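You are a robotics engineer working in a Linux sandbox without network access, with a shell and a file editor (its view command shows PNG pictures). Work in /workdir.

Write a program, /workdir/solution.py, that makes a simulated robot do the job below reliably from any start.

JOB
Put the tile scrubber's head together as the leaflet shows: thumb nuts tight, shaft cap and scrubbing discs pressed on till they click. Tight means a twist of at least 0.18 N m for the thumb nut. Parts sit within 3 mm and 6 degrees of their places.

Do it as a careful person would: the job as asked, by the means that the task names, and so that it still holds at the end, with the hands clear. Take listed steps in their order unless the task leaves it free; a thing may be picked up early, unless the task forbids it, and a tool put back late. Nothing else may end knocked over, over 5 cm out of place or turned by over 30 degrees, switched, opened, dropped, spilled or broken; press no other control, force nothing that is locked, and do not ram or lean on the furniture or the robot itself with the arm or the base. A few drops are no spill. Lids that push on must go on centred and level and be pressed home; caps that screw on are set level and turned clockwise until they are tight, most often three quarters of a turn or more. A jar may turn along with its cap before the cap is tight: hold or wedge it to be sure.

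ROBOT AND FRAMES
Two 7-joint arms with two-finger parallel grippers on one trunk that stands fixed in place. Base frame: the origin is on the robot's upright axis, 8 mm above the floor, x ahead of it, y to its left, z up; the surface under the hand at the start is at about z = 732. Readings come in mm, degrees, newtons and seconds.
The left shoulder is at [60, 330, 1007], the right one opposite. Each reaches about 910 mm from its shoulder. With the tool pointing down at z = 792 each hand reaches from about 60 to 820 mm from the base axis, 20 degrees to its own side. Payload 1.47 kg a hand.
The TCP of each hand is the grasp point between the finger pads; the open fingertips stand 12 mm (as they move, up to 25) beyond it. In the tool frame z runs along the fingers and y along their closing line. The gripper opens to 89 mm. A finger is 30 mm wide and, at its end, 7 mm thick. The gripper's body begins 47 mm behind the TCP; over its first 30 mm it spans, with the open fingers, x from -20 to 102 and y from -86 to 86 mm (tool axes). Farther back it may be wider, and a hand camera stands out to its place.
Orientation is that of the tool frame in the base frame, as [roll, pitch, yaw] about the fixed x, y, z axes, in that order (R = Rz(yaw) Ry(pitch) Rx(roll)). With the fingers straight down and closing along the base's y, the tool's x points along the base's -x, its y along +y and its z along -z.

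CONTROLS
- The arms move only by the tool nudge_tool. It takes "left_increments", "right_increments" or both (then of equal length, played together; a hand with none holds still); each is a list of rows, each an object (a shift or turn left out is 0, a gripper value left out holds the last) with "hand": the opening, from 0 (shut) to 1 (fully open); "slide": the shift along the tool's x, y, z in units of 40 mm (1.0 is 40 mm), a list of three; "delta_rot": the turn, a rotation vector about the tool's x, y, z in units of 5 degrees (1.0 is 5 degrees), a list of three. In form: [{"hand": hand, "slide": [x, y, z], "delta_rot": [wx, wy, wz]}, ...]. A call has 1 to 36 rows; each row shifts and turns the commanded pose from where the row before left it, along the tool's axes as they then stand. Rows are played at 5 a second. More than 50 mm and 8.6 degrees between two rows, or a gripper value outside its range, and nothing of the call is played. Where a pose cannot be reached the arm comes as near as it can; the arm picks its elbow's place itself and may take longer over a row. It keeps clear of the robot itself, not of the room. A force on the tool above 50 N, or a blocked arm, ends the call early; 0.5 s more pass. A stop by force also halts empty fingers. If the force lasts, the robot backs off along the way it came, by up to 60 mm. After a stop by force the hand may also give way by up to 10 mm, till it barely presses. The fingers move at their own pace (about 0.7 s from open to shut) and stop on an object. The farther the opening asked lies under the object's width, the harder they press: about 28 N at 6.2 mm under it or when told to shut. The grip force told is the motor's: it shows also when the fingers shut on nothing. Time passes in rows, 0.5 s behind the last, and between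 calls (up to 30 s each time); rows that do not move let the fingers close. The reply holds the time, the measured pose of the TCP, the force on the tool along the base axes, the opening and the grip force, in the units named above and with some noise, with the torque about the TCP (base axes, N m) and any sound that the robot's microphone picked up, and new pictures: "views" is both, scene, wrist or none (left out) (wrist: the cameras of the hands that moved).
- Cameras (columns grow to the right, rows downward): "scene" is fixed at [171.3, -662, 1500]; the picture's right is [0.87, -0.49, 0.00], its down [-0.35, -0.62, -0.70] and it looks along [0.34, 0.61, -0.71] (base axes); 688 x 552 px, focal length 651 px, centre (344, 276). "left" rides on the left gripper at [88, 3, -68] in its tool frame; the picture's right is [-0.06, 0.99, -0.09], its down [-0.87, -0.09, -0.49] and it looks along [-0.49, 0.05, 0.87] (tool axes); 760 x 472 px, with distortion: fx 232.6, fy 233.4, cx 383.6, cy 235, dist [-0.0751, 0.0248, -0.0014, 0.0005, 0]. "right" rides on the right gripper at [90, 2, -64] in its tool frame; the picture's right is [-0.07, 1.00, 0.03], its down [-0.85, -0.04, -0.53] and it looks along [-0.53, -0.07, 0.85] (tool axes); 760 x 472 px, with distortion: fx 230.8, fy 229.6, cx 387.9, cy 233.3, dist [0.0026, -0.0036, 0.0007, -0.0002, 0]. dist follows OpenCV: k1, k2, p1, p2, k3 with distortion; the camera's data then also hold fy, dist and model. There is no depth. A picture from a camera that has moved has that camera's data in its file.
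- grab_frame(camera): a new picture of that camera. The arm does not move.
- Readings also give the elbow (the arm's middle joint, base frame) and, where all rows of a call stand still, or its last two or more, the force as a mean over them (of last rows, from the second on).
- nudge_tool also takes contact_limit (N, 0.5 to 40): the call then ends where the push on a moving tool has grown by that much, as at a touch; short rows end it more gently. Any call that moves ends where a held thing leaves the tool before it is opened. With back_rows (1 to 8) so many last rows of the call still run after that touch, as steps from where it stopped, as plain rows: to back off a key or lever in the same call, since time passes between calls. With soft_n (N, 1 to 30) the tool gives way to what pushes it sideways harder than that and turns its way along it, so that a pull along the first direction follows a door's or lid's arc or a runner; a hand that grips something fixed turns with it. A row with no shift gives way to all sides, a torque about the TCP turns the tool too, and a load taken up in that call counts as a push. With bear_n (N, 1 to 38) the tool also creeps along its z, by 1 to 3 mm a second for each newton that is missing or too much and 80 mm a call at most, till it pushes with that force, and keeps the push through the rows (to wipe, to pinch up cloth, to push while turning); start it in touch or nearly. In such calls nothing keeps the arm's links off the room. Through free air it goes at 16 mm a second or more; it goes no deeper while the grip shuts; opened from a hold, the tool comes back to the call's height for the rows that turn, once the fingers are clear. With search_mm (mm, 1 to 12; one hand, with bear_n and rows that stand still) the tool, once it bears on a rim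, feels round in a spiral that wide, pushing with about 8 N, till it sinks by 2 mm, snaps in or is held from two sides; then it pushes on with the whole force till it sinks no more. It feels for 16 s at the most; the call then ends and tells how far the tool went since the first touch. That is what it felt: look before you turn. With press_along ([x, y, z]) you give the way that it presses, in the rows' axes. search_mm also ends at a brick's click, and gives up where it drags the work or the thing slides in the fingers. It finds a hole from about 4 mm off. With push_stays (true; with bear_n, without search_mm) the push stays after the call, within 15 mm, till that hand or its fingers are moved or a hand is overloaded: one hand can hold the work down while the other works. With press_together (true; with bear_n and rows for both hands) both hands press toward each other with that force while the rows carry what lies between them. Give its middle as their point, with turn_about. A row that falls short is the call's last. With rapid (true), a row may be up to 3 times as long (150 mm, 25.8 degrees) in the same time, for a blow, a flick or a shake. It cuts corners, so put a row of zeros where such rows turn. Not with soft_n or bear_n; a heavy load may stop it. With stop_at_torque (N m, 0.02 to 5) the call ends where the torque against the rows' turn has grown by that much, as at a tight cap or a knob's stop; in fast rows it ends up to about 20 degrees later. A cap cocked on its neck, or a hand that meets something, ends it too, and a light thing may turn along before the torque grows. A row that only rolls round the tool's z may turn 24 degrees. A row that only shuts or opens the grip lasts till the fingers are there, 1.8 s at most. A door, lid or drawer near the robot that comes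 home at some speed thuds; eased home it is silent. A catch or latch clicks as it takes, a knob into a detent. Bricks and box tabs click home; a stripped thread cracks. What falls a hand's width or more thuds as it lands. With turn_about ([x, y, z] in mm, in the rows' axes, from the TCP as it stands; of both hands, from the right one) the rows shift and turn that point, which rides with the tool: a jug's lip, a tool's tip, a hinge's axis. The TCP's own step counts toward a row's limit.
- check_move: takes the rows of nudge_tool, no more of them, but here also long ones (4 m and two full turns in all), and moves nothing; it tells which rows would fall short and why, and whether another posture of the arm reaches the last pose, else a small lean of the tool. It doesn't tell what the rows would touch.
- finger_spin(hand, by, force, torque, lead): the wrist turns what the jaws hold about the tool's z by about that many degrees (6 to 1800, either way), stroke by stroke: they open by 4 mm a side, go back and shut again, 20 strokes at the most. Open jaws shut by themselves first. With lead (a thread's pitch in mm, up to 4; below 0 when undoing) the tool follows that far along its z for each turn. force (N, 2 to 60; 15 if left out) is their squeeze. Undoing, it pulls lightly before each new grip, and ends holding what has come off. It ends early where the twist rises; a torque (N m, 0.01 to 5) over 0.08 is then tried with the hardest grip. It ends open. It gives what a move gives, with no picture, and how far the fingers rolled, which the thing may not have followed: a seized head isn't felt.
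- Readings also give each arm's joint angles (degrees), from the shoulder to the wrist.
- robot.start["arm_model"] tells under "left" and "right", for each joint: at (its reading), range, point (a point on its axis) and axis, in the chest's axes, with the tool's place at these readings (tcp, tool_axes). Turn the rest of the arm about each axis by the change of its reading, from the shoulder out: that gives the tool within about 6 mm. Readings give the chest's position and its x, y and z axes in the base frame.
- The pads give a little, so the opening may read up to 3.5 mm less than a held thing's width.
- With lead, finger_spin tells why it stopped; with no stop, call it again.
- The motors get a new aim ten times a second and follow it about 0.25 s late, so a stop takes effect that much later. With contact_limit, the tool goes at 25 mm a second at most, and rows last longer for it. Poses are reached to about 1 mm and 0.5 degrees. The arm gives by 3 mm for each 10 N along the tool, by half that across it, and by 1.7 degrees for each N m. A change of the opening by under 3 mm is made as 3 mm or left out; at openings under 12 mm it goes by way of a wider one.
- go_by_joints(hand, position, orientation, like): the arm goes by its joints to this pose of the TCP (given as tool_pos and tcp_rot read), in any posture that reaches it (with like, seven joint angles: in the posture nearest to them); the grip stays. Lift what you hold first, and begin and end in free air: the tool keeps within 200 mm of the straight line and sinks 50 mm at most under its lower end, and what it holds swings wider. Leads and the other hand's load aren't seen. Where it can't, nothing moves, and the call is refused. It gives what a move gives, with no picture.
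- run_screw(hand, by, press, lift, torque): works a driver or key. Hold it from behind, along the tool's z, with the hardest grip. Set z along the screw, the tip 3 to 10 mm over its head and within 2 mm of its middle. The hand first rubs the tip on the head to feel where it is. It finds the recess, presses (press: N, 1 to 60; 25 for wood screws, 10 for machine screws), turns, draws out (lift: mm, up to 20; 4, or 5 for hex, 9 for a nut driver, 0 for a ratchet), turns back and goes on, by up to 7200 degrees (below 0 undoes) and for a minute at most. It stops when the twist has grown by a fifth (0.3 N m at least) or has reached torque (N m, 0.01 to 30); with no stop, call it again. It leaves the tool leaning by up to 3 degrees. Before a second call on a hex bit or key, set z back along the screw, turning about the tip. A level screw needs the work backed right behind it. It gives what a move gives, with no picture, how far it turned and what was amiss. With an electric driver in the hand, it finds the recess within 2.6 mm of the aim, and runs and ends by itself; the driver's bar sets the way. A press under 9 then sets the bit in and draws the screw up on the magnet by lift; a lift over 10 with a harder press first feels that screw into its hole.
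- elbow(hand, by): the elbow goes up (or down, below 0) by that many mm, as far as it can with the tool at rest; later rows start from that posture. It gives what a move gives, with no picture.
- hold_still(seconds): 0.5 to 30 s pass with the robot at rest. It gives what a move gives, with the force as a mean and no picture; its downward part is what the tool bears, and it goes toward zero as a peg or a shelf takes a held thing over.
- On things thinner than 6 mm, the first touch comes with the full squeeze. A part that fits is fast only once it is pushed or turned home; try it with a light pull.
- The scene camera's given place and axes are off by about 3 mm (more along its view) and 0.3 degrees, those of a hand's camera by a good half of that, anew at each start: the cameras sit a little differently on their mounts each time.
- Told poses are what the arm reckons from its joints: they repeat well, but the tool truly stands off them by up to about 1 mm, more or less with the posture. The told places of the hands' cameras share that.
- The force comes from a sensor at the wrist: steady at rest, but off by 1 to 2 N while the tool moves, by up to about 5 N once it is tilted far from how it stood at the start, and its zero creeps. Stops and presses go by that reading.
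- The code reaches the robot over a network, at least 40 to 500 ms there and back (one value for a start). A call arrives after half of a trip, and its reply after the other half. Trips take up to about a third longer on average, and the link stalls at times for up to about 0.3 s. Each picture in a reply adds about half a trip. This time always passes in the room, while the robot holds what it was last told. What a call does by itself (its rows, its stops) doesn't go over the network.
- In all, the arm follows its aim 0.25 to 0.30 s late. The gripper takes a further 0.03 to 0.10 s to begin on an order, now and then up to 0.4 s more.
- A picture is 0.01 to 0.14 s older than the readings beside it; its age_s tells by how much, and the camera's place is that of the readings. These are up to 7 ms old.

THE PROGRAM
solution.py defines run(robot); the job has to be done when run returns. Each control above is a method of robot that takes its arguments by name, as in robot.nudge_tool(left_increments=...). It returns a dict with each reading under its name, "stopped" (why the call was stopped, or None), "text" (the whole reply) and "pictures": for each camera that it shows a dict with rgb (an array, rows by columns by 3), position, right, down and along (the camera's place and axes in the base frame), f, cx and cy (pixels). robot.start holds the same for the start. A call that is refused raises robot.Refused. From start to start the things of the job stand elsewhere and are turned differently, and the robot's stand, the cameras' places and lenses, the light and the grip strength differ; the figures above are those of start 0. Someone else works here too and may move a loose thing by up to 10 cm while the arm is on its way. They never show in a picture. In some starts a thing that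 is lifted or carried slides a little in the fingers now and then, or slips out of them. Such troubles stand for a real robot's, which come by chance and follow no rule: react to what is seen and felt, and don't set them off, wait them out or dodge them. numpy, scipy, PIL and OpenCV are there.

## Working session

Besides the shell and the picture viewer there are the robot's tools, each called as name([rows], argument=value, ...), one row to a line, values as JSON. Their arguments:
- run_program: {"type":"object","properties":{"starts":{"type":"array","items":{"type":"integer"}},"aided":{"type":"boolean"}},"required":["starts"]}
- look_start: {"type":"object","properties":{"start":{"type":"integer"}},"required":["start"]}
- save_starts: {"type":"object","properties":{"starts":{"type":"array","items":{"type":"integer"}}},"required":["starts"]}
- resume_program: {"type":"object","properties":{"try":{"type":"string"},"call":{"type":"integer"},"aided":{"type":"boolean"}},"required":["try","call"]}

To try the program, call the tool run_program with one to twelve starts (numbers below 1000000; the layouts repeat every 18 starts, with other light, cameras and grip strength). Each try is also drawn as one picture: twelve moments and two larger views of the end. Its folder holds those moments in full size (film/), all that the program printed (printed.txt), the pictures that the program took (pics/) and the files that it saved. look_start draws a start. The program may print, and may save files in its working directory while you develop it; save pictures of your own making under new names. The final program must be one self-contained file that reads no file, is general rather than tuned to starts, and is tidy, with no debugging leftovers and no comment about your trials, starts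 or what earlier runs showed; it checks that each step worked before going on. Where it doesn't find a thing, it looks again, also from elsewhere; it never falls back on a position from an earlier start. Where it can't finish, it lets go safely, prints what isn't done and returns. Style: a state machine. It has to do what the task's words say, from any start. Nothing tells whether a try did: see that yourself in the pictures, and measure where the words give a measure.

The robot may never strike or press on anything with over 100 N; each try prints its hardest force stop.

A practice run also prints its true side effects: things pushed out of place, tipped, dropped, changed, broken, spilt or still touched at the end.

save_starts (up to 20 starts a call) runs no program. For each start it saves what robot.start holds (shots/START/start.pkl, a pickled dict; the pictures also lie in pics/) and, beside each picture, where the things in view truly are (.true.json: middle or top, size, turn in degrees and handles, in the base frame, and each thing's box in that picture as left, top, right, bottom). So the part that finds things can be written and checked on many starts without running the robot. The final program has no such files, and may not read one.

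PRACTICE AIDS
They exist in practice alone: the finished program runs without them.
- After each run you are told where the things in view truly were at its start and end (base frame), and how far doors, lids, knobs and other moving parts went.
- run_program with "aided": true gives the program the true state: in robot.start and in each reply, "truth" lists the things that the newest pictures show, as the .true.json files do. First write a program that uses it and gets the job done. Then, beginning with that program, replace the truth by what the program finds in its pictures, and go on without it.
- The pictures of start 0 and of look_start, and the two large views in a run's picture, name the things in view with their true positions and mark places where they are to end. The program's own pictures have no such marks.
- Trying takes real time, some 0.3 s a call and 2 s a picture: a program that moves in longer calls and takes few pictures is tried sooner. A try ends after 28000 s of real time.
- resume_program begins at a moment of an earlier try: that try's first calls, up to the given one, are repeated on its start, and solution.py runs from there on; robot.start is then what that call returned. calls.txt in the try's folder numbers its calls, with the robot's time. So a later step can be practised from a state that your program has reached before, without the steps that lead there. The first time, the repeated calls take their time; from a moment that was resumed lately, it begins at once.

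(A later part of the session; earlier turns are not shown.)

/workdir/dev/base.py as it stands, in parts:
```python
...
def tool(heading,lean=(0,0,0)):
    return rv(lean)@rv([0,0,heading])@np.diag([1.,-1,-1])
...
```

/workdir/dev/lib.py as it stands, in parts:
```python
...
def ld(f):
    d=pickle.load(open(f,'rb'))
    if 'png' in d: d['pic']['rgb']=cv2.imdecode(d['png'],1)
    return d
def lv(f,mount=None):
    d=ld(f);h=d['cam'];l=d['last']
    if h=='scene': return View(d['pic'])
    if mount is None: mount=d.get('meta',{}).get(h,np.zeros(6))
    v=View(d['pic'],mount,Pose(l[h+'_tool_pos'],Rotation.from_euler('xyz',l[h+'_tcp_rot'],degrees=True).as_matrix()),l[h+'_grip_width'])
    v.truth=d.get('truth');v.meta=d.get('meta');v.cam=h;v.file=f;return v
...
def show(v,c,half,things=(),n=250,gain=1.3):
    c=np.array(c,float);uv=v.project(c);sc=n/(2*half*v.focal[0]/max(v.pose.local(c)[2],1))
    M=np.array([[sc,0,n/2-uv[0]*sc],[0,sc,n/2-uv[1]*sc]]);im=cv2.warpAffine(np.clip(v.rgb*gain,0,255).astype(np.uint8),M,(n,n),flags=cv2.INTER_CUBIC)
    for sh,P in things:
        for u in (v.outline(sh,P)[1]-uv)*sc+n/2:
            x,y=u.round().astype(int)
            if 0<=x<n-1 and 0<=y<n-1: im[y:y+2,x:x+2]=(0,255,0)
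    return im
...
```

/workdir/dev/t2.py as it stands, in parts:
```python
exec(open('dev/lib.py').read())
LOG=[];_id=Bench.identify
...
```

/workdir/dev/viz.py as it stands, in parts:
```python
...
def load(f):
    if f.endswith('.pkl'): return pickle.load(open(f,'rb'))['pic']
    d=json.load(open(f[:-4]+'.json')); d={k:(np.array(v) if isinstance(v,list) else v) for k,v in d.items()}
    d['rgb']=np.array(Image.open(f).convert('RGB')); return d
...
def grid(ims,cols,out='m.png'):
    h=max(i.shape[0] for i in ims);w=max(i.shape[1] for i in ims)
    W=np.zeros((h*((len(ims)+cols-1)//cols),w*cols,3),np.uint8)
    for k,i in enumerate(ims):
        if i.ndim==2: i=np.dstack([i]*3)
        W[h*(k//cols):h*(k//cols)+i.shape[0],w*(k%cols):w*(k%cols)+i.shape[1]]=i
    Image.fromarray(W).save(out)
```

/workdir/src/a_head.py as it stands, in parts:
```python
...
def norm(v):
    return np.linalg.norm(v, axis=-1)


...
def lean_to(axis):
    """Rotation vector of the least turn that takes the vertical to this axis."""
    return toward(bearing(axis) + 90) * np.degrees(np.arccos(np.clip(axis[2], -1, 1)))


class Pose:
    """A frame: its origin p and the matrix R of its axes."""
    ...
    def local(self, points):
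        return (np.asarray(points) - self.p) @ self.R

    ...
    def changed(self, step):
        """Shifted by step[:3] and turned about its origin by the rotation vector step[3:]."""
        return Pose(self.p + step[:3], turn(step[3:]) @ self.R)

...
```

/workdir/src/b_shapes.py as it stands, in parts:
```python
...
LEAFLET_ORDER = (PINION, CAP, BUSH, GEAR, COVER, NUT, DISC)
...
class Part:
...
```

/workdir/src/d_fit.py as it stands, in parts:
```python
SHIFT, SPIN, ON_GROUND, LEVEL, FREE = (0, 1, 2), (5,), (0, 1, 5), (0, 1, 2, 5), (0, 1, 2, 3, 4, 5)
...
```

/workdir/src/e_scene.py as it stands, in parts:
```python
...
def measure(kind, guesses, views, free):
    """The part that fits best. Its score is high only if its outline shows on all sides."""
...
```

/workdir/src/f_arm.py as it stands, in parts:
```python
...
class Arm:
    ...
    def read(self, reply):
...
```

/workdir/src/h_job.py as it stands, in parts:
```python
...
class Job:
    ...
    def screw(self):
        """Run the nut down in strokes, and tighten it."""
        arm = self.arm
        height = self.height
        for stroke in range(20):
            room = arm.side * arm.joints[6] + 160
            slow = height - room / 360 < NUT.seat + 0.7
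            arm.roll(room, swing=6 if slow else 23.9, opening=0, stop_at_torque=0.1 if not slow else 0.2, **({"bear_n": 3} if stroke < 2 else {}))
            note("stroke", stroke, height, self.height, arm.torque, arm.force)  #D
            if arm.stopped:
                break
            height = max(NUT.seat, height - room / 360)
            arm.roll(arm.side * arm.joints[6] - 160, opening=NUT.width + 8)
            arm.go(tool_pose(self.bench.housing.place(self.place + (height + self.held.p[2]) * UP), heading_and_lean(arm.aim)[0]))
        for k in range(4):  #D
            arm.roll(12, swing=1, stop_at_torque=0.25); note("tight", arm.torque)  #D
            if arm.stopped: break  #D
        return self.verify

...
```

run_program(starts=[0,4])

```text
start 0: the program ran to its end; ended at 1789 s after 965 calls; force stops 1, the hardest at 50 N; side effects: none; picture: runs/011_start0/film.png
truly, at the start (base frame, mm): brass pinion middle [395.0, 279.0, 755.0], turned 0.0 degrees; gear cover middle [579.0, -208.0, 756.0], turned 81.0 degrees; bronze bush middle [438.0, 323.0, 755.0], turned 176.0 degrees; nylon gear middle [457.0, -240.0, 761.0], turned 87.0 degrees; bronze bush middle [640.0, 296.0, 755.0], turned 140.0 degrees; nylon gear middle [623.0, 213.0, 761.0], turned -133.0 degrees; bronze bush middle [478.0, 348.0, 755.0], turned 34.0 degrees; nylon gear middle [385.0, -131.0, 761.0], turned -179.0 degrees; shaft cap middle [401.0, -198.0, 750.0], turned -70.0 degrees; thumb nut middle [406.0, 200.0, 752.0], turned 73.0 degrees; scrubbing disc middle [562.0, 326.0, 760.0], turned -84.0 degrees; thumb nut middle [522.0, 232.0, 752.0], turned -156.0 degrees; scrubbing disc middle [392.0, -33.0, 760.0], turned -101.0 degrees; thumb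 nut middle [586.0, 145.0, 752.0], turned 126.0 degrees; scrubbing disc middle [459.0, -390.0, 760.0], turned -154.0 degrees; scrubber housing middle [563.0, -4.0, 780.0], turned -85.0 degrees
truly, at the end (base frame, mm): gear cover middle [536.0, -7.0, 810.0], turned 156.0 degrees; nylon gear middle [511.0, 27.0, 798.0], turned -153.0 degrees; scrubbing disc middle [562.0, 326.0, 760.0], turned -84.0 degrees; thumb nut middle [471.0, -14.0, 810.0], turned -1.0 degrees; scrubbing disc middle [392.0, -34.0, 760.0], turned -101.0 degrees; thumb nut middle [474.0, 31.0, 810.0], turned 116.0 degrees; scrubbing disc middle [459.0, -390.0, 760.0], turned -154.0 degrees
pick: the pinion has moved
approach: something has been moved
pick: the left arm was stopped: stopped in row 3 (left hand): the held thing left the tool; the commanded pose is now the measured one
align: the right arm was stopped: stopped in row 5 (right hand): the held thing left the tool; the commanded pose is now the measured one
screw: the rows must be a list of 1 to 36 entries
set_down: the thumb nut is not in the grip as it should be
screw: the rows must be a list of 1 to 36 entries
set_down: the thumb nut is not in the grip as it should be
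insert: the thumb nut does not go on
screw: the rows must be a list of 1 to 36 entries
screw: the rows must be a list of 1 to 36 entries
survey: no thumb nut is in sight
survey: no thumb nut is in sight
survey: no thumb nut is in sight
Not fitted: thumb nut, thumb nut, scrubbing disc, scrubbing disc, scrubbing disc

start 4: the program ran to its end; ended at 1910 s after 1271 calls; force stops 0; side effects: none; picture: runs/011_start4/film.png
truly, at the start (base frame, mm): brass pinion middle [389.0, 235.0, 764.0], turned -158.0 degrees; gear cover middle [613.0, -287.0, 765.0], turned 1.0 degrees; bronze bush middle [518.0, 358.0, 764.0], turned 66.0 degrees; nylon gear middle [480.0, -142.0, 770.0], turned 96.0 degrees; bronze bush middle [462.0, 243.0, 764.0], turned 95.0 degrees; nylon gear middle [541.0, 156.0, 770.0], turned -49.0 degrees; bronze bush middle [616.0, 288.0, 764.0], turned 20.0 degrees; nylon gear middle [595.0, 372.0, 770.0], turned 160.0 degrees; shaft cap middle [622.0, 165.0, 759.0], turned 59.0 degrees; thumb nut middle [620.0, 201.0, 761.0], turned 144.0 degrees; scrubbing disc middle [425.0, -13.0, 769.0], turned -12.0 degrees; thumb nut middle [371.0, 296.0, 761.0], turned 65.0 degrees; scrubbing disc middle [409.0, -226.0, 769.0], turned -37.0 degrees; thumb nut middle [453.0, 286.0, 761.0], turned -32.0 degrees; scrubbing disc middle [452.0, -334.0, 769.0], turned 35.0 degrees; scrubber housing middle [591.0, -14.0, 789.0], turned -86.0 degrees
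truly, at the end (base frame, mm): gear cover middle [562.0, -16.0, 819.0], turned 33.0 degrees; nylon gear middle [543.0, -53.0, 807.0], turned 89.0 degrees; nylon gear middle [540.0, 19.0, 807.0], turned -79.0 degrees; nylon gear middle [603.0, -14.0, 807.0], turned 114.0 degrees; thumb nut middle [512.0, -13.0, 822.0], turned 81.0 degrees; scrubbing disc middle [425.0, -13.0, 769.0], turned -12.0 degrees; thumb nut middle [591.0, 41.0, 820.0], turned -151.0 degrees; scrubbing disc middle [409.0, -226.0, 769.0], turned -37.0 degrees; thumb nut middle [597.0, -70.0, 820.0], turned 125.0 degrees; scrubbing disc middle [452.0, -334.0, 769.0], turned 35.0 degrees
screw: the rows must be a list of 1 to 36 entries
set_down: the thumb nut is not in the grip as it should be
screw: the rows must be a list of 1 to 36 entries
set_down: the thumb nut is not in the grip as it should be
survey: no thumb nut is in sight
survey: no thumb nut is in sight
Not fitted: thumb nut, scrubbing disc, scrubbing disc, scrubbing disc
```

```bash
cd /workdir && ls runs | tail -3 && grep -m2 'check' runs/011_start0/log.txt | cut -c1-500; tail -1 runs/011_start4/log.txt | awk '{print $1,$2,$NF}'; grep '^#' runs/011_start4/log.txt | grep -v 'STATE\|check\|grasp\|close\|held' | tr -s ' ' | sed 's/\([ [-]\)0\./\1./g' | cut -c3-150 | head -100
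```

```text
010_start9
011_start0
011_start4
41 check 'every row is in reach'
# check {'stopped': None, 'every row is in reach': '', 'pictures': {}}
1269 t1909.6 rt3289
calib right [564.12 -16.23 753.8 ] 3.7 .76 [-.75 -.31 .51 .01 .06 .01]
calib left [564.03 -16.75 753.57] 3.59 .71 [ .03 -2.34 -.41 .06 -.06 .09]
FOUND 15 + 0 missing [] odd []
PART pinion [-157.84 262.06 10.75] .0 to [. . .]
two views [.05 .03 . ] free [.25 .13 .3 ]
inhand pinion .43 [-.13 -.24 -. ] 36.12 free .37 [-1.89 -.35 2.33] [ .8 2.58 -. ]
housing .71 [ .01 -.06 . ] -.01 free [-.03 -.01 -.1 ]
miss [-.63 .43 -.3 .2 -.09 -. ]
height 36.7 [-.03 .23]
SEATED pinion .55 .03 1.05
PART shaft cap [ 69.84 176.92 5.98] .0 to [. . .]
two views [-.03 -.23 . ] free [-.4 -1.47 -1.85]
inhand shaft cap .4 [ .14 .44 -. ] .0 free .78 [-1.12 .07 1.84] [ .61 6.88 -.01]
housing .71 [-.04 .05 . ] .04 free [.03 .03 .22]
miss [-.08 .29 -.2 .06 .08 . ]
height 60.4 [-.38 -.01]
pressed 55.41
SEATED shaft cap .51 1.2 .1
PART bush [-85.16 265.12 10.83] .0 to [-21. 36.37 . ]
two views [ .02 -.01 . ] free [-.12 -.61 -.82]
inhand bush .34 [ 1. -.86 . ] .0 free .25 [-.71 -1. 2.29] [1.12 1.84 . ]
housing .69 [ .09 -.05 . ] .03 free [ . -.01 -.01]
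miss [-.01 -.99 .3 .33 .23 . ]
height 33.79 [-.61 -.89]
SEATED bush .4 .35 -.1
PART bush [-22.33 376.72 10.83] .0 to [42. . .]
two views [-.02 .03 . ] free [-.35 .02 -.5 ]
inhand bush .17 [-.1 .11 -. ] .0 free .06 [-.78 -.15 1.08] [.77 1.84 .01]
set down costs [5.1 5.1 5.1]
PART bush [-129.23 135.28 10.6 ] .0 to [42. . .]
two views [. .1 . ] free [-.33 .08 -.49]
inhand bush .28 [ .4 -.03 . ] .0 free .26 [-.4 -.16 .99] [.61 .7 . ]
set down costs [5.1 5.1 5.1]
PART bush [-128.25 136.31 10.6 ] .0 to [-21. -36.37 . ]
two views [-.01 -.08 . ] free [-.34 -.09 -.49]
inhand bush .31 [ .05 -.36 -. ] .0 free .27 [-.84 -.25 1.13] [-.22 .86 . ]
set down costs [5.03 5.03 5.03]
PART bush [-128.81 135.43 10.6 ] .0 to [42. . .]
two views [.02 .03 . ] free [-.38 .02 -.58]
inhand bush .32 [-.6 .12 . ] .0 free .33 [-1.07 -.03 .77] [.47 .95 . ]
set down costs [5.1 5.1 5.1]
PART bush [-127.49 135.82 10.6 ] .0 to [42. . .]
two views [.01 .08 . ] free [-.24 .06 -.37]
inhand bush .12 [-.03 -.3 . ] .0 free .09 [-.8 -.18 .62] [-.31 -.41 -. ]
set down costs [5.1 5.1 5.1]
PART bush [-129.48 135.53 10.6 ] .0 to [42. . .]
two views [-.08 .02 . ] free [-.65 -.02 -.83]
inhand bush .19 [ .04 -. -. ] .0 free .13 [-.65 -.11 .83] [.32 .66 . ]
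set down costs [5.1 5.1 5.1]
PART bush [-128.31 135.24 10.6 ] .0 to [-21. -36.37 . ]
two views [.02 .17 . ] free [-.32 .13 -.47]
inhand bush .12 [-.73 .11 . ] .0 free .24 [-.8 -.24 .66] [ 1.01 2.13 -. ]
set down costs [5.03 5.03 5.03]
PART bush [-127.35 135.77 10.6 ] .0 to [42. . .]
two views [.04 .14 . ] free [-.07 .13 -.17]
inhand bush .15 [-.01 -.44 . ] .0 free .54 [-.52 -.01 1.74] [-.79 5.07 -.02]
set down costs [5.1 5.1 5.1]
PART bush [-128.18 136.09 10.6 ] .0 to [42. . .]
two views [-.02 -.04 . ] free [-.39 -.06 -.52]
inhand bush .17 [ .7 -.86 .01] .0 free .18 [-.87 -.91 1.68] [.51 .57 . ]
set down costs [5.1 5.1 5.1]
PART bush [-129.12 135.62 10.6 ] .0 to [42. . .]
two views [-.03 .01 . ] free [-.48 -.01 -.66]
inhand bush .26 [ .17 -.25 . ] .0 free .24 [-.66 -.38 1.04] [ .74 .77 -. ]
set down costs [5.1 5.1 5.1]
PART bush [-127.95 135.17 10.6 ] .0 to [42. . .]
two views [.02 .12 . ] free [-.19 .1 -.32]
inhand bush .17 [ .9 .31 -. ] .0 free .17 [-.27 .2 1.31] [ .37 .51 -. ]
set down costs [5.1 5.1 5.1]
PART bush [-127.85 136.3 10.6 ] .0 to [42. . .]
two views [ .03 -.05 . ] free [ .13 .15 -.33]
inhand bush .28 [ .43 -.41 . ] .0 free .29 [-.1 -.35 .46] [-.09 -.2 -. ]
set down costs [5.1 5.1 5.1]
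PART bush [-127.83 135.49 10.6 ] .0 to [42. . .]
two views [-.02 -.01 . ] free [-.21 -.02 -.29]
inhand bush .19 [-.26 .07 . ] .0 free .19 [-.45 -.12 .31] [.55 .36 . ]
set down costs [5.1 5.1 5.1]
PART bush [-128.45 135.75 10.6 ] .0 to [-21. -36.37 . ]
two views [-.06 -.05 . ] free [-.65 -.07 -.85]
inhand bush .36 [ .13 -.1 . ] .0 free .4 [-.7 -.56 .88] [1.6 .17 .01]
housing .69 [ .36 -.32 . ] .0 free [-.02 .06 -.19]
miss [ .02 -.08 -.2 .12 -.26 . ]
height 33.8 [-.48 .22]
SEATED bush .63 -.3 .1
PART bush [ 70.93 300.81 10.83] .0 to [42. -. .]
two views [.06 .03 . ] free [.14 .03 .11]
inhand bush .26 [-.06 -.16 -. ] .0 free .25 [-.53 -.13 .68] [-.11 .65 -. ]
set down costs [5.11 5.11 5.11]
PART bush [-128.88 135.45 10.6 ] .0 to [42. -. .]
two views [.02 .09 . ] free [-.16 .09 -.27]
inhand bush .28 [-.3 .07 -. ] .0 free .29 [-.87 .22 .62] [-.34 .23 -. ]
set down costs [5.11 5.11 5.11]
PART bush [-128.6 136.68 10.6 ] .0 to [42. -. .]
two views [ .05 -.01 . ] free [-.18 -.05 -.31]
inhand bush .2 [ .33 -.19 . ] .0 free .68 [-.31 -.52 2.09] [ 1.38 6.52 -.01]
set down costs [5.1 5.1 5.1]
PART bush [-128.35 135.98 10.6 ] .0 to [42. -. .]
two views [.02 .11 . ] free [-.31 .13 -.48]
inhand bush .31 [-.21 -.16 -. ] .0 free .3 [-.7 -.11 .58] [-.1 .36 . ]
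set down costs [5.11 5.11 5.11]
```

```bash
cd /workdir && cat >> dev/lib.py <<'E'
def views_of(run,tag=None):
    out=[]
    for f in sorted(glob.glob(f'/workdir/runs/{run}/v*.pkl')):
        if tag is None or pickle.load(open(f,'rb'))['meta'].get('tag')==tag: out.append(f)
    return out
def held_part(v):
    st=v.meta['st'];return Part(LEAFLET_ORDER[st['part'][0]],v.tool@Pose(*st['held']))
E
cat > dev/t3.py <<'E'
exec(open('dev/lib.py').read())
ims=[]
for run in ('011_start4','011_start0'):
  seen={}
  for f in views_of(run,'align'):
    v=lv(f);p=held_part(v);k=p.kind
    seen[k]=seen.get(k,0)+1
    if seen[k]>3: continue
    G=[p.pose.changed(np.concatenate([v.tool.R@[dx,0,dz],v.tool.R[:,1]*a])) for dx in(-1.5,0,1.5) for dz in(0,2,4) for a in(-6,0,6,12)]
    m=measure(k,G,[v],FREE)
    t=min(v.truth or [dict(centre=[0,0,0],tilt=None)],key=lambda t:norm(t['centre']-p.middle))
    print(f[-8:-4],v.cam[0],k.name,round(m.score,2),v.tool.local(m.middle)-v.tool.local(p.middle),(lean_to(m.pose.axis)@v.tool.R)[:2],ld(f)['pic'].get('age_s'))
    if seen[k]==1: ims+=[show(v,p.middle,max(20,min(k.shape.radius*1.3,100)),[(k.shape,p.pose)],n=250)]
viz.grid(ims,6)
E
python3 dev/t3.py
```

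```text
0052 l pinion 0.38 [-2.22 -0.28  2.28] [0.91 2.69] 0.033
0078 l shaft cap 0.76 [-1.79  0.    1.89] [1.68 6.92] 0.044
0105 l bush 0.29 [-1.03 -0.78  2.27] [1.02 1.84] 0.043
0131 l bush 0.1 [-1.04  0.01  1.05] [0.75 1.74] 0.025
0163 l bush 0.27 [-0.52 -0.08  1.  ] [0.61 0.72] 0.037
0799 r gear 0.59 [-0.82 -0.02  0.92] [ 0.29 -0.57] 0.031
0820 l gear 0.63 [-1.18 -0.27  1.1 ] [-0.13 -0.57] 0.046
0844 l gear 0.59 [-0.73 -0.08  0.58] [-0.17 -0.77] 0.033
0865 r cover 0.75 [ 0.24  0.27 -0.5 ] [ 0.14 -0.09] 0.029
0891 l thumb nut 0.63 [-2.2  -0.03  2.18] [0.28 0.59] 0.051
0940 l thumb nut 0.61 [-1.15  0.03  0.99] [0.82 1.44] 0.039
0983 l thumb nut 0.57 [-1.93  0.07  1.12] [0.18 1.01] 0.031
0061 l pinion 0.44 [-3.5  -0.03  2.59] [-0.13 -1.24] 0.044
0093 l pinion 0.62 [-2.59 -0.07  2.39] [0.37 0.14] 0.03
0117 r shaft cap 0.43 [ 4.68  0.21 -5.68] [-1.02  0.36] 0.049
0138 l bush 0.5 [-0.05  0.02  0.1 ] [ 0.01 -0.01] 0.029
0161 l bush 0.47 [ 0.17 -0.61 -0.34] [ 2.55 -1.49] 0.036
0253 l bush 0.47 [-0.27 -0.07  0.29] [-0.78  0.48] 0.019
0276 r gear 0.47 [ 0.02 -0.17  0.08] [1.2  0.16] 0.038
0312 l gear 0.56 [-0.11 -0.03  0.14] [ 0.08 -0.73] 0.047
0356 r gear 0.36 [ 1.56  0.28 -2.07] [-2.49  4.73] 0.036
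0442 r cover 0.62 [ 0.31  0.09 -0.06] [-0.01  0.09] 0.019
0468 l thumb nut 0.57 [-1.57 -0.03  1.36] [0.33 0.13] 0.034
0507 l thumb nut 0.69 [-1.04  0.14  0.05] [-0.71  1.22] 0.029
0556 l thumb nut 0.63 [-0.83 -0.13  1.7 ] [-0.77  0.29] 0.042
```

View /workdir/m.png

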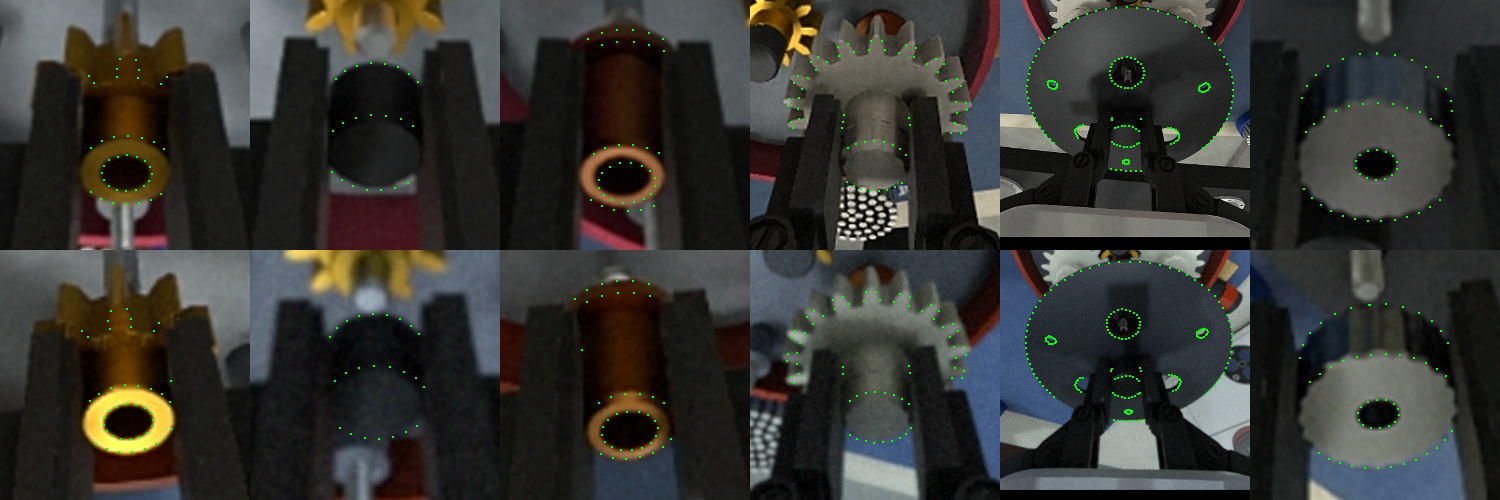

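```bash
cd /workdir && dev/lg 011_start4 68 90 210 | grep -v 'STATE\|check'; grep -m1 -n '^7[3-4] ' runs/011_start4/log.txt | sed 's/.*|//'; grep '^8[89] ' runs/011_start0/log.txt | sed 's/.*|//'; echo; grep 'pressed' -B1 runs/011_start0/log.txt | cut -c1-250;  grep 'SEATED' runs/011_start0/log.txt runs/011_start4/log.txt | cut -d' ' -f3- | tr '\n' ';'
```

```text
68 t116.2 l n=9 P[621.9,163.0,893.5] R[74.7] F[0.5,0.0,0.2] Tz0.0 w31.9 
70 t118.1 l n=4 P[622.4,163.8,797.7] R[74.7] F[0.1,-0.5,0.4] Tz0.0 w31.9 
# close 0.55 [-0.52  0.32  0.  ]
# two views [-0.03 -0.23  0.  ] free [-0.4  -1.47 -1.85]
72 t120.7 l n=4 cl=5 P[621.7,163.5,779.6] R[74.7] F[0.8,-0.1,-0.2] Tz0.01 w31.9 
73 t121.8 l n=1 P[621.6,163.5,779.4] R[74.7] F[0.5,-0.1,0.1] Tz0.01 w15.2 
# held [ 0.78  0.01 25.84]
74 t122.8 l n=2 P[621.6,163.6,800.1] R[74.7] F[0.4,-0.1,-0.1] Tz0.0 w15.2 
75 t124.3 l n=4 P[621.3,163.3,893.1] R[74.8] F[0.2,0.2,-0.4] Tz0.0 w15.2 
76 t126.2 l n=5 P[563.2,-17.6,893.6] R[54.8] F[-0.1,-0.1,0.1] Tz0.01 w15.2 
77 t127.3 l n=1 P[563.3,-17.4,860.5] R[54.8] F[0.3,-0.1,-0.1] Tz0.01 w15.2 
# inhand shaft cap 0.4 [ 0.14  0.44 -0.  ] 0.0 free 0.78 [-1.12  0.07  1.84] [ 0.61  6.88 -0.01]
# housing 0.71 [-0.04  0.05  0.  ] 0.04 free [0.03 0.03 0.22]
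79 t128.5 l n=1 P[563.6,-17.5,861.0] R[54.8] F[0.3,-0.3,0.2] Tz0.0 w15.2 
80 t129.8 l n=3 cl=5 P[563.7,-17.7,848.8] R[54.8] F[0.1,-0.3,0.3] Tz0.01 w15.2 
81 t130.7 l n=1 P[563.1,-16.7,849.3] R[54.8] F[0.2,0.0,0.4] Tz0.01 w15.2 
82 t131.6 l n=1 P[563.1,-17.7,849.9] R[54.8] F[0.1,-0.2,0.4] Tz0.0 w15.2 
83 t132.5 l n=1 P[563.2,-17.6,849.6] R[54.8] F[0.0,0.0,0.1] Tz0.0 w15.2 
84 t133.4 l n=1 P[563.2,-17.6,849.6] R[54.8] F[0.1,-0.1,0.0] Tz0.0 w15.2 
85 t134.3 l n=1 P[563.2,-17.6,849.6] R[54.8] F[-0.1,0.1,0.2] Tz0.0 w15.2 
# miss [-0.08  0.29 -0.2   0.06  0.08  0.  ]
86 t135.8 l n=4 cl=4.0 P[563.3,-17.5,842.7] R[54.8] F[1.1,-0.9,0.5] Tz0.01 w15.2 
87 t137.0 l n=2 cl=4.0 P[563.5,-17.3,839.8] R[54.8] F[-0.1,0.0,0.9] Tz0.01 w15.2 { row 2: touch}
# height 60.4 [-0.38 -0.01]
88 t140.7 l n=15 bear_n=37.0 P[563.9,-18.3,834.8] R[54.8] F[-12.6,10.7,36.1] Tz0.04 w15.6 
# pressed  55.41
89 t143.1 l n=1 P[563.9,-18.1,836.7] R[54.9] F[0.2,-0.3,0.3] Tz0.0 w23.1 
90 t144.2 l n=2 P[563.7,-16.2,841.1] R[54.9] F[0.3,-0.2,-0.1] Tz0.0 w23.1 
J[-11,41,33,98,-28,49,109] T[0.02,0.07,0.01] g28.3 rt109
J[-4,11,36,140,-13,30,43] T[-0.06,0.02,0.0] g27.9 rt111
J[-5,7,38,140,-8,33,39] T[-0.01,0.03,0.0] g27.2 rt113

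121 t176.9 nudge_ r n=15 bear_n=37.0 P[538.8,-4.4,817.3] R[-180.0,-0.1,10.0] F[0.5,0.8,0.9] Tz0.0 w15.0 {'stopped': 'stopped in row 15 (right hand): the force on the tool passed its limit at 50 N (the readings are from after th','stops so far': '1,th
# pressed  46.51
pinion 0.62 0.64 1.09;shaft cap 0.17 0.61 0.0;SEATED;bush 0.65 -0.63 -0.3;bush 0.42 -0.11 -0.3;bush 0.59 0.81 0.2;gear 0.58 0.73 -2.89;gear 0.62 -0.61 -9.6;gear 0.41 -0.19 -0.85;cover 0.34 0.04 6.9;thumb nut 0.21 -1.55 0.5;pinion 0.55 0.03 1.05;shaft cap 0.51 1.2 0.1;bush 0.4 0.35 -0.1;bush 0.63 -0.3 0.1;bush 0.55 0.07 0.0;gear 0.67 -0.95 9.6;gear 0.64 0.13 1.5;gear 0.63 -0.69 -5.56;cover 0.5 0.3 3.81;thumb nut 0.23 8.03 -0.11;SEATED;thumb nut 0.13 2.1 -0.1;SEATED;
```

```bash
cd /workdir && dev/lg 011_start4 891 928 250 | grep -v 'STATE\|check' | sed 's/stop_at_torque/sat/'
```

```text
# inhand thumb nut 0.54 [ 0.19  0.06 -0.  ] 0.0 free 0.62 [-2.1  -0.1   2.19] [0.26 0.61 0.  ]
# housing 0.65 [0.66 1.3  0.  ] 0.03 free [-0.   -0.01 -0.01]
892 t1176.1 l n=1 P[592.9,41.9,870.2] R[69.8] F[-0.5,-0.1,0.1] Tz-0.01 w25.5 
893 t1177.4 l n=3 cl=5 P[593.5,41.4,857.7] R[69.8] F[-0.1,-0.1,-0.2] Tz0.0 w25.5 
894 t1178.3 l n=1 P[593.5,41.4,857.6] R[69.8] F[-0.4,0.0,-0.3] Tz0.0 w25.5 
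895 t1179.2 l n=1 P[593.5,41.4,857.6] R[69.8] F[-0.3,-0.2,-0.1] Tz0.0 w25.5 
896 t1180.1 l n=1 P[593.5,41.4,857.6] R[69.8] F[-0.3,-0.1,-0.3] Tz0.0 w25.5 
897 t1181.0 l n=1 P[592.0,41.8,857.4] R[69.8] F[-0.2,-0.2,-0.1] Tz0.0 w25.5 
898 t1181.9 l n=1 P[592.8,40.8,857.2] R[69.8] F[-0.2,-0.1,-0.4] Tz0.0 w25.5 
# miss [ 0.32  0.62  0.2  -0.03 -0.09  0.  ]
899 t1183.2 l n=3 cl=4.0 P[592.6,41.0,851.5] R[69.8] F[-0.5,-0.2,0.2] Tz0.0 w25.5 
900 t1184.4 l n=3 cl=4.0 P[592.6,40.8,847.6] R[69.8] F[-0.5,-0.2,0.8] Tz0.0 w25.5 { row 3: touch}
# height 64.2 [0.52 0.62]
901 t1188.5 l n=13 sat=0.1 bear_n=3 P[592.2,40.5,847.0] R[161.6] F[-2.5,-2.3,0.5] Tz0.02 w25.5 
# stroke 0 64.2 63.6 [0.01 0.01 0.02] [-2.5 -2.3  0.5]
902 t1192.3 l n=14 P[593.1,41.3,847.1] R[104.4] F[-0.8,-0.3,0.1] Tz-0.01 w33.7 
903 t1193.2 l n=1 P[594.3,42.0,846.3] R[104.2] F[-0.7,-0.2,0.2] Tz-0.01 w33.7 
904 t1198.9 l n=14 sat=0.1 bear_n=3 P[591.8,40.8,845.2] R[166.9] F[-5.3,-1.7,3.0] Tz0.02 w25.5 
# stroke 1 63.46 61.8 [0.11 0.07 0.02] [-5.3 -1.7  3. ]
905 t1203.1 l n=14 P[594.2,42.1,844.1] R[107.1] F[-0.8,-0.2,0.7] Tz0.0 w32.3 
906 t1204.0 l n=1 P[594.7,42.9,844.5] R[106.9] F[-1.0,0.0,0.8] Tz0.0 w32.3 
907 t1208.9 l n=14 sat=0.1 P[592.2,41.2,843.2] R[169.7] F[-4.9,-2.6,0.6] Tz0.01 w25.5 
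# stroke 2 62.63 59.8 [-0.09  0.08  0.01] [-4.9 -2.6  0.6]
908 t1213.0 l n=14 P[595.2,42.2,844.6] R[107.0] F[-0.4,-0.5,0.3] Tz0.0 w33.2 
909 t1213.9 l n=1 P[595.4,42.6,844.6] R[106.7] F[-0.7,-0.4,0.4] Tz0.0 w33.2 
910 t1218.6 l n=14 sat=0.1 P[593.0,41.2,843.4] R[170.4] F[-3.5,-2.5,0.1] Tz0.02 w25.3 
# stroke 3 61.81 60.0 [0.05 0.08 0.02] [-3.5 -2.5  0.1]
911 t1222.7 l n=14 P[595.4,43.2,845.2] R[107.2] F[0.1,-0.2,0.5] Tz0.0 w33.2 
912 t1223.6 l n=1 P[594.7,42.6,844.0] R[106.9] F[0.0,0.0,0.5] Tz0.0 w33.2 
913 t1228.7 l n=14 sat=0.1 P[592.8,41.5,843.1] R[169.6] F[-3.9,-1.6,0.4] Tz0.01 w24.9 
# stroke 4 60.98 59.7 [-0.1   0.06  0.01] [-3.9 -1.6  0.4]
914 t1232.4 l n=14 P[594.5,43.1,843.8] R[107.7] F[-0.5,-0.5,0.4] Tz0.0 w32.8 
915 t1233.3 l n=1 P[594.2,42.7,843.8] R[107.4] F[-0.5,-0.4,0.5] Tz0.0 w32.8 
916 t1237.6 l n=14 sat=0.1 P[592.4,42.0,842.2] R[170.0] F[-4.9,-1.2,0.2] Tz0.02 w24.9 
# stroke 5 60.16 58.8 [ 0.02 -0.06  0.02] [-4.9 -1.2  0.2]
917 t1241.7 l n=14 P[594.0,41.7,842.9] R[107.4] F[-0.2,-0.4,0.2] Tz0.0 w32.8 
918 t1242.6 l n=1 P[594.1,42.1,842.7] R[107.1] F[-0.5,-0.4,0.2] Tz0.0 w32.8 
919 t1247.1 l n=14 sat=0.1 P[593.5,41.8,841.7] R[170.4] F[-0.6,-1.2,0.6] Tz0.02 w24.9 
# stroke 6 59.33 58.3 [ 0.09 -0.06  0.02] [-0.6 -1.2  0.6]
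920 t1250.9 l n=14 P[594.0,42.6,842.7] R[106.5] F[-0.1,-0.7,0.5] Tz0.01 w33.2 
921 t1251.8 l n=1 P[593.1,41.9,841.7] R[106.6] F[-0.3,-0.3,0.5] Tz0.0 w33.2 
REFUSED nudge_tool the rows must be a list of 1 to 36 entries
# TROUBLE the rows must be a list of 1 to 36 entries
922 t1253.0 l n=2 P[593.0,41.8,893.1] R[106.6] F[-0.7,0.1,0.3] Tz0.0 w33.2 
# set down costs [4.93 4.93 4.93]
924 t1257.0 l n=14 P[447.1,134.4,893.2] R[-0.1] F[-0.7,-0.1,0.2] Tz0.0 w33.2 
925 t1258.2 l n=2 P[446.7,133.1,803.3] R[0.1] F[-0.4,-0.3,0.2] Tz0.0 w33.2 
926 t1261.2 l n=12 cl=2.5 P[447.3,133.9,780.7] R[0.1] F[-0.5,0.0,0.3] Tz0.0 w33.2 
# TROUBLE the thumb nut is not in the grip as it should be
927 t1262.3 l n=1 P[447.2,133.9,780.6] R[0.1] F[-0.7,0.0,0.5] Tz0.0 w45.1 
928 t1263.8 l n=4 P[446.6,134.2,893.8] R[0.0] F[-0.5,-0.4,0.5] Tz-0.01 w45.1 
# PART thumb nut [-91.15 308.52   8.23] 0.0 to [32.   55.43  0.  ]
# grasp costs [1.32 1.32 1.32]
```

```bash
cd /workdir && ls && wc -l src/*.py dev/* && cat src/a_head.py src/b_shapes.py
```

```text
dev
l.png
m.png
pics
runs
shots
solution.py
src
start0
summ.py
   100 src/a_head.py
   139 src/b_shapes.py
   126 src/c_view.py
    81 src/d_fit.py
    32 src/e_find.py
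   189 src/e_scene.py
   163 src/f_arm.py
   139 src/g_plan.py
   400 src/h_job.py
     0 dev/M0.pkl
    59 dev/base.py
    77 dev/cal010.pkl
    73 dev/exp1.py
    51 dev/exp2.py
     3 dev/lg
    46 dev/lib.py
    18 dev/m1.py
    42 dev/m2.py
    49 dev/meas.py
    17 dev/mk
    11 dev/mont.py
    56 dev/spy.py
    13 dev/t1.py
    20 dev/t2.py
    14 dev/t3.py
    23 dev/viz.py
  1941 total
"""Assemble the tile scrubber's head in the order of its leaflet."""
import itertools
from dataclasses import dataclass
from functools import cached_property

import cv2
import numpy as np
from scipy import ndimage
from scipy.spatial.transform import Rotation

UP = np.array([0.0, 0.0, 1.0])


# ---------------------------------------------------------------------------------------------
# Geometry (mm and degrees throughout)
# ---------------------------------------------------------------------------------------------

def turn(vector):
    return Rotation.from_rotvec(vector, degrees=True).as_matrix()


def turn_vector(matrix):
    return Rotation.from_matrix(matrix).as_rotvec(degrees=True)


def wrap(angle, period=360.0):
    return (angle + period / 2) % period - period / 2


def norm(v):
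    return np.linalg.norm(v, axis=-1)


def unit(v):
    return v / np.maximum(norm(v), 1e-9)[..., None]


def toward(angle):
    """Level unit vector(s) at this bearing."""
    a = np.radians(angle)
    return np.stack([np.cos(a), np.sin(a), 0 * a], -1)


def bearing(v):
    return np.degrees(np.arctan2(v[1], v[0]))


def level_distance(a, b):
    return norm(np.asarray(a)[..., :2] - np.asarray(b)[..., :2])


def at_height(p, z):
    return np.array([p[0], p[1], z], float)


def lean_to(axis):
    """Rotation vector of the least turn that takes the vertical to this axis."""
    return toward(bearing(axis) + 90) * np.degrees(np.arccos(np.clip(axis[2], -1, 1)))


class Pose:
    """A frame: its origin p and the matrix R of its axes."""

    def __init__(self, p, R=np.eye(3)):
        self.p, self.R = np.array(p, float), np.array(R, float)

    def place(self, local):
        return np.asarray(local) @ self.R.T + self.p

    def local(self, points):
        return (np.asarray(points) - self.p) @ self.R

    def __matmul__(self, other):
        return Pose(self.place(other.p), self.R @ other.R)

    def inverse(self):
        return Pose(-self.p @ self.R, self.R.T)

    def shifted(self, by):
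        return Pose(self.p + by, self.R)

    def changed(self, step):
        """Shifted by step[:3] and turned about its origin by the rotation vector step[3:]."""
        return Pose(self.p + step[:3], turn(step[3:]) @ self.R)

    @property
    def axis(self):
        return self.R[:, 2]

    @property
    def tilt(self):
        return float(norm(lean_to(self.axis)))

    @property
    def spin(self):
        return bearing(turn(-lean_to(self.axis)) @ self.R[:, 0])


def standing(p, spin=0.0):
    return Pose(p, turn(UP * spin))


# ---------------------------------------------------------------------------------------------
# The parts: z runs along a part's axis, from its underside
# ---------------------------------------------------------------------------------------------

AXLE_CIRCLE, STUD_CIRCLE, RIM_RADIUS, RIM_HEIGHT = 42.0, 64.0, 81.75, 54.0
CENTRE = np.zeros((1, 3))
AXLES = AXLE_CIRCLE * toward(np.array([0.0, 120.0, 240.0]))
STUDS = STUD_CIRCLE * toward(np.array([60.0, 180.0, 300.0]))


def circle(radius, z, centre=np.zeros(3), count=None):
    angles = np.linspace(0, 360, count or int(8 * np.sqrt(radius)), endpoint=False)
    return centre + radius * toward(angles) + z * UP, toward(angles + 90)


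def rims(solid):
    """Points round the foot and the top of an upright cylinder (x, y, radius, foot, top)."""
    x, y, radius, foot, top = solid
    return np.vstack([circle(radius, z, np.array([x, y, 0.0]))[0] for z in (foot, top)])


def teeth(count, z, flank):
    """Edge points of a gear's face; flank lists (radius, half width) along a tooth."""
    points, tangents = [], []
    for k, side, (a, b) in itertools.product(range(count), (1, -1), zip(flank, flank[1:])):
        a, b = (turn(UP * 360 * k / count) @ [r, side * w, z] for r, w in (a, b))
        points.append((a + b) / 2)
        tangents.append(unit(b - a))
    return np.array(points), np.array(tangents)


class Shape:
    """Edges, and upright cylinders (x, y, radius, foot, top) that hide them.

    Smooth cylinders also show their two sides as edges. period is the least turn about the axis
    after which the shape looks the same, None for a round one.
    """

    def __init__(self, edges, smooth=(), rough=(), period=None):
        self.points = np.vstack([e[0] for e in edges])
        self.tangents = np.vstack([e[1] for e in edges])
        self.smooth = np.array(smooth, float).reshape(-1, 5)
        self.solids = np.array([*smooth, *rough], float).reshape(-1, 5)
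        self.period = period
        self.hull = np.vstack([self.points[:1]] + [rims(solid) for solid in self.solids])
        self.radius, self.height = norm(self.hull[:, :2]).max(), self.hull[:, 2].max()
        self.middle = UP * self.height / 2

    def hides(self, points, eye, margin=-0.15):
        ray = (eye - points)[:, None]
        offset = points[:, None, :2] - self.solids[:, :2]
        radius, foot, top = self.solids[:, 2:].T
        a = np.sum(ray[..., :2] ** 2, -1) + 1e-9
        b = np.sum(offset * ray[..., :2], -1)
        root = np.sqrt(np.maximum(b * b - a * (np.sum(offset ** 2, -1) - (radius + margin) ** 2), 0))
        ends = (np.array([foot - margin, top + margin])[:, None] - points[:, 2:]) / (ray[..., 2] + 1e-9)
        enters = np.maximum(np.maximum((-b - root) / a, ends.min(0)), 0)
        return np.any(enters < np.minimum((-b + root) / a, ends.max(0)), 1)

    def edges_seen_from(self, eye):
        points, tangents = [self.points], [self.tangents]
        for x, y, radius, foot, top in self.smooth:
            away = eye - [x, y, 0]
            spread = np.degrees(np.arccos(min(1.0, radius / max(norm(away[:2]), 1e-6))))
            count = int((top - foot) * norm(unit(away)[:2]) / 1.8) if spread > 40 else 0
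            heights = foot + (top - foot) * (np.arange(count)[:, None] + 0.5) / max(count, 1)
            for side in (1, -1):
                points.append([x, y, 0] + radius * toward(bearing(away) + side * spread) + heights * UP)
                tangents.append(np.tile(UP, (count, 1)))
        points, tangents = np.vstack(points), np.vstack(tangents)
        seen = ~self.hides(points, eye)
        return points[seen], tangents[seen]


RIM_EDGES = [circle(RIM_RADIUS, RIM_HEIGHT, count=90), circle(RIM_RADIUS - 4, RIM_HEIGHT, count=90)]
RIM = Shape(RIM_EDGES)
HOUSING = Shape(
    RIM_EDGES + [circle(4, 65.8), circle(7, 37)] + [circle(4, 58.8, c) for c in AXLES]
    + [circle(7.1, 54, c) for c in STUDS] + [circle(3, 70, c) for c in STUDS],
    smooth=[(0, 0, 3.9, 37, 66)] + [(x, y, 3.9, 38, 59) for x, y, _ in AXLES]
    + [(x, y, 7.1, 40, 54) for x, y, _ in STUDS] + [(x, y, 3, 54, 70) for x, y, _ in STUDS],
    period=120)
PINION_FLANK = [(11.5, 1.73), (13.2, 1.87), (15, 2.02), (17.5, 0.72)]
GEAR_FLANK = [(23.5, 2.4), (26.5, 2.15), (29.5, 0.9)]


@dataclass(eq=False)
class Kind:
    """A kind of part. Heights on the housing count from the board, those on the part from its underside."""
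    name: str
    colour: str
    places: np.ndarray
    seat: float         # height of its underside when it is home
    pin_top: float      # height at which it meets what it goes onto
    width: float        # where it is gripped
    tip_height: float   # how far down the fingertips reach on it
    shape: Shape


PINION = Kind("pinion", "brass", CENTRE, seat=37, pin_top=67, width=16, tip_height=13.5, shape=Shape(
    [circle(8, 21.5), circle(4.2, 22), circle(4.2, 0), teeth(10, 12, PINION_FLANK), teeth(10, 0, PINION_FLANK)],
    smooth=[(0, 0, 8, 12, 21.5)], rough=[(0, 0, 17.6, 0, 12)], period=36))
CAP = Kind("shaft cap", "black", CENTRE, seat=59, pin_top=67, width=16, tip_height=2, shape=Shape(
    [circle(8, 11.5), circle(8, 0), circle(4, 0)], smooth=[(0, 0, 8, 0, 11.5)]))
BUSH = Kind("bush", "brass", AXLES, seat=34, pin_top=60, width=14, tip_height=8, shape=Shape(
    [circle(7, 21.2), circle(4.2, 22), circle(11, 3), circle(11, 0), circle(4.2, 0)],
    smooth=[(0, 0, 7, 3, 21.2), (0, 0, 11, 0, 3)]))
GEAR = Kind("gear", "pale", AXLES, seat=37, pin_top=56, width=20.6, tip_height=19, shape=Shape(
    [circle(10.2, 33), circle(7.3, 0), teeth(18, 12, GEAR_FLANK), teeth(18, 0, GEAR_FLANK)],
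    smooth=[(0, 0, 10.3, 12, 33)], rough=[(0, 0, 29.6, 0, 12)], period=20))
COVER = Kind("cover", "black", CENTRE, seat=54, pin_top=71, width=24.5, tip_height=6, shape=Shape(
    [circle(82, 3, count=90), circle(12, 22.5)] + [circle(11.7, 3, c) for c in AXLES]
    + [circle(3.6, 3, c) for c in STUDS], smooth=[(0, 0, 12, 3, 22.5), (0, 0, 82, 0, 3)], period=120))
NUT = Kind("thumb nut", "pale", STUDS, seat=57, pin_top=71, width=25, tip_height=5, shape=Shape(
    [circle(12.4, 16, count=37), circle(3.15, 16), circle(12.4, 5), circle(8, 0), circle(3.15, 0)],
    smooth=[(0, 0, 12.4, 5, 16), (0, 0, 8, 0, 5)]))
DISC = Kind("scrubbing disc", "pale", AXLES, seat=60, pin_top=71, width=55.6, tip_height=3, shape=Shape(
    [circle(27.75, 0), circle(27.75, 13.5)] + [circle(2.3, 31, 25 * toward(15.0 * k), count=5) for k in range(24)],
    smooth=[(0, 0, 27.75, 0, 13.5)], rough=[(0, 0, 26, 13.5, 31)], period=15))
KNURLED_NUT = Shape([(NUT.shape.points, NUT.shape.tangents), (circle(12.4, 10.5, count=60)[0], np.tile(UP, (60, 1)))],
                    NUT.shape.smooth)
LEAFLET_ORDER = (PINION, CAP, BUSH, GEAR, COVER, NUT, DISC)


@dataclass(eq=False)
class Part:
    kind: Kind
    pose: Pose
    score: float = 1.0

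    @property
    def middle(self):
        return self.pose.place(self.kind.shape.middle)

    @property
    def hull(self):
        return self.pose.place(self.kind.shape.hull)
```

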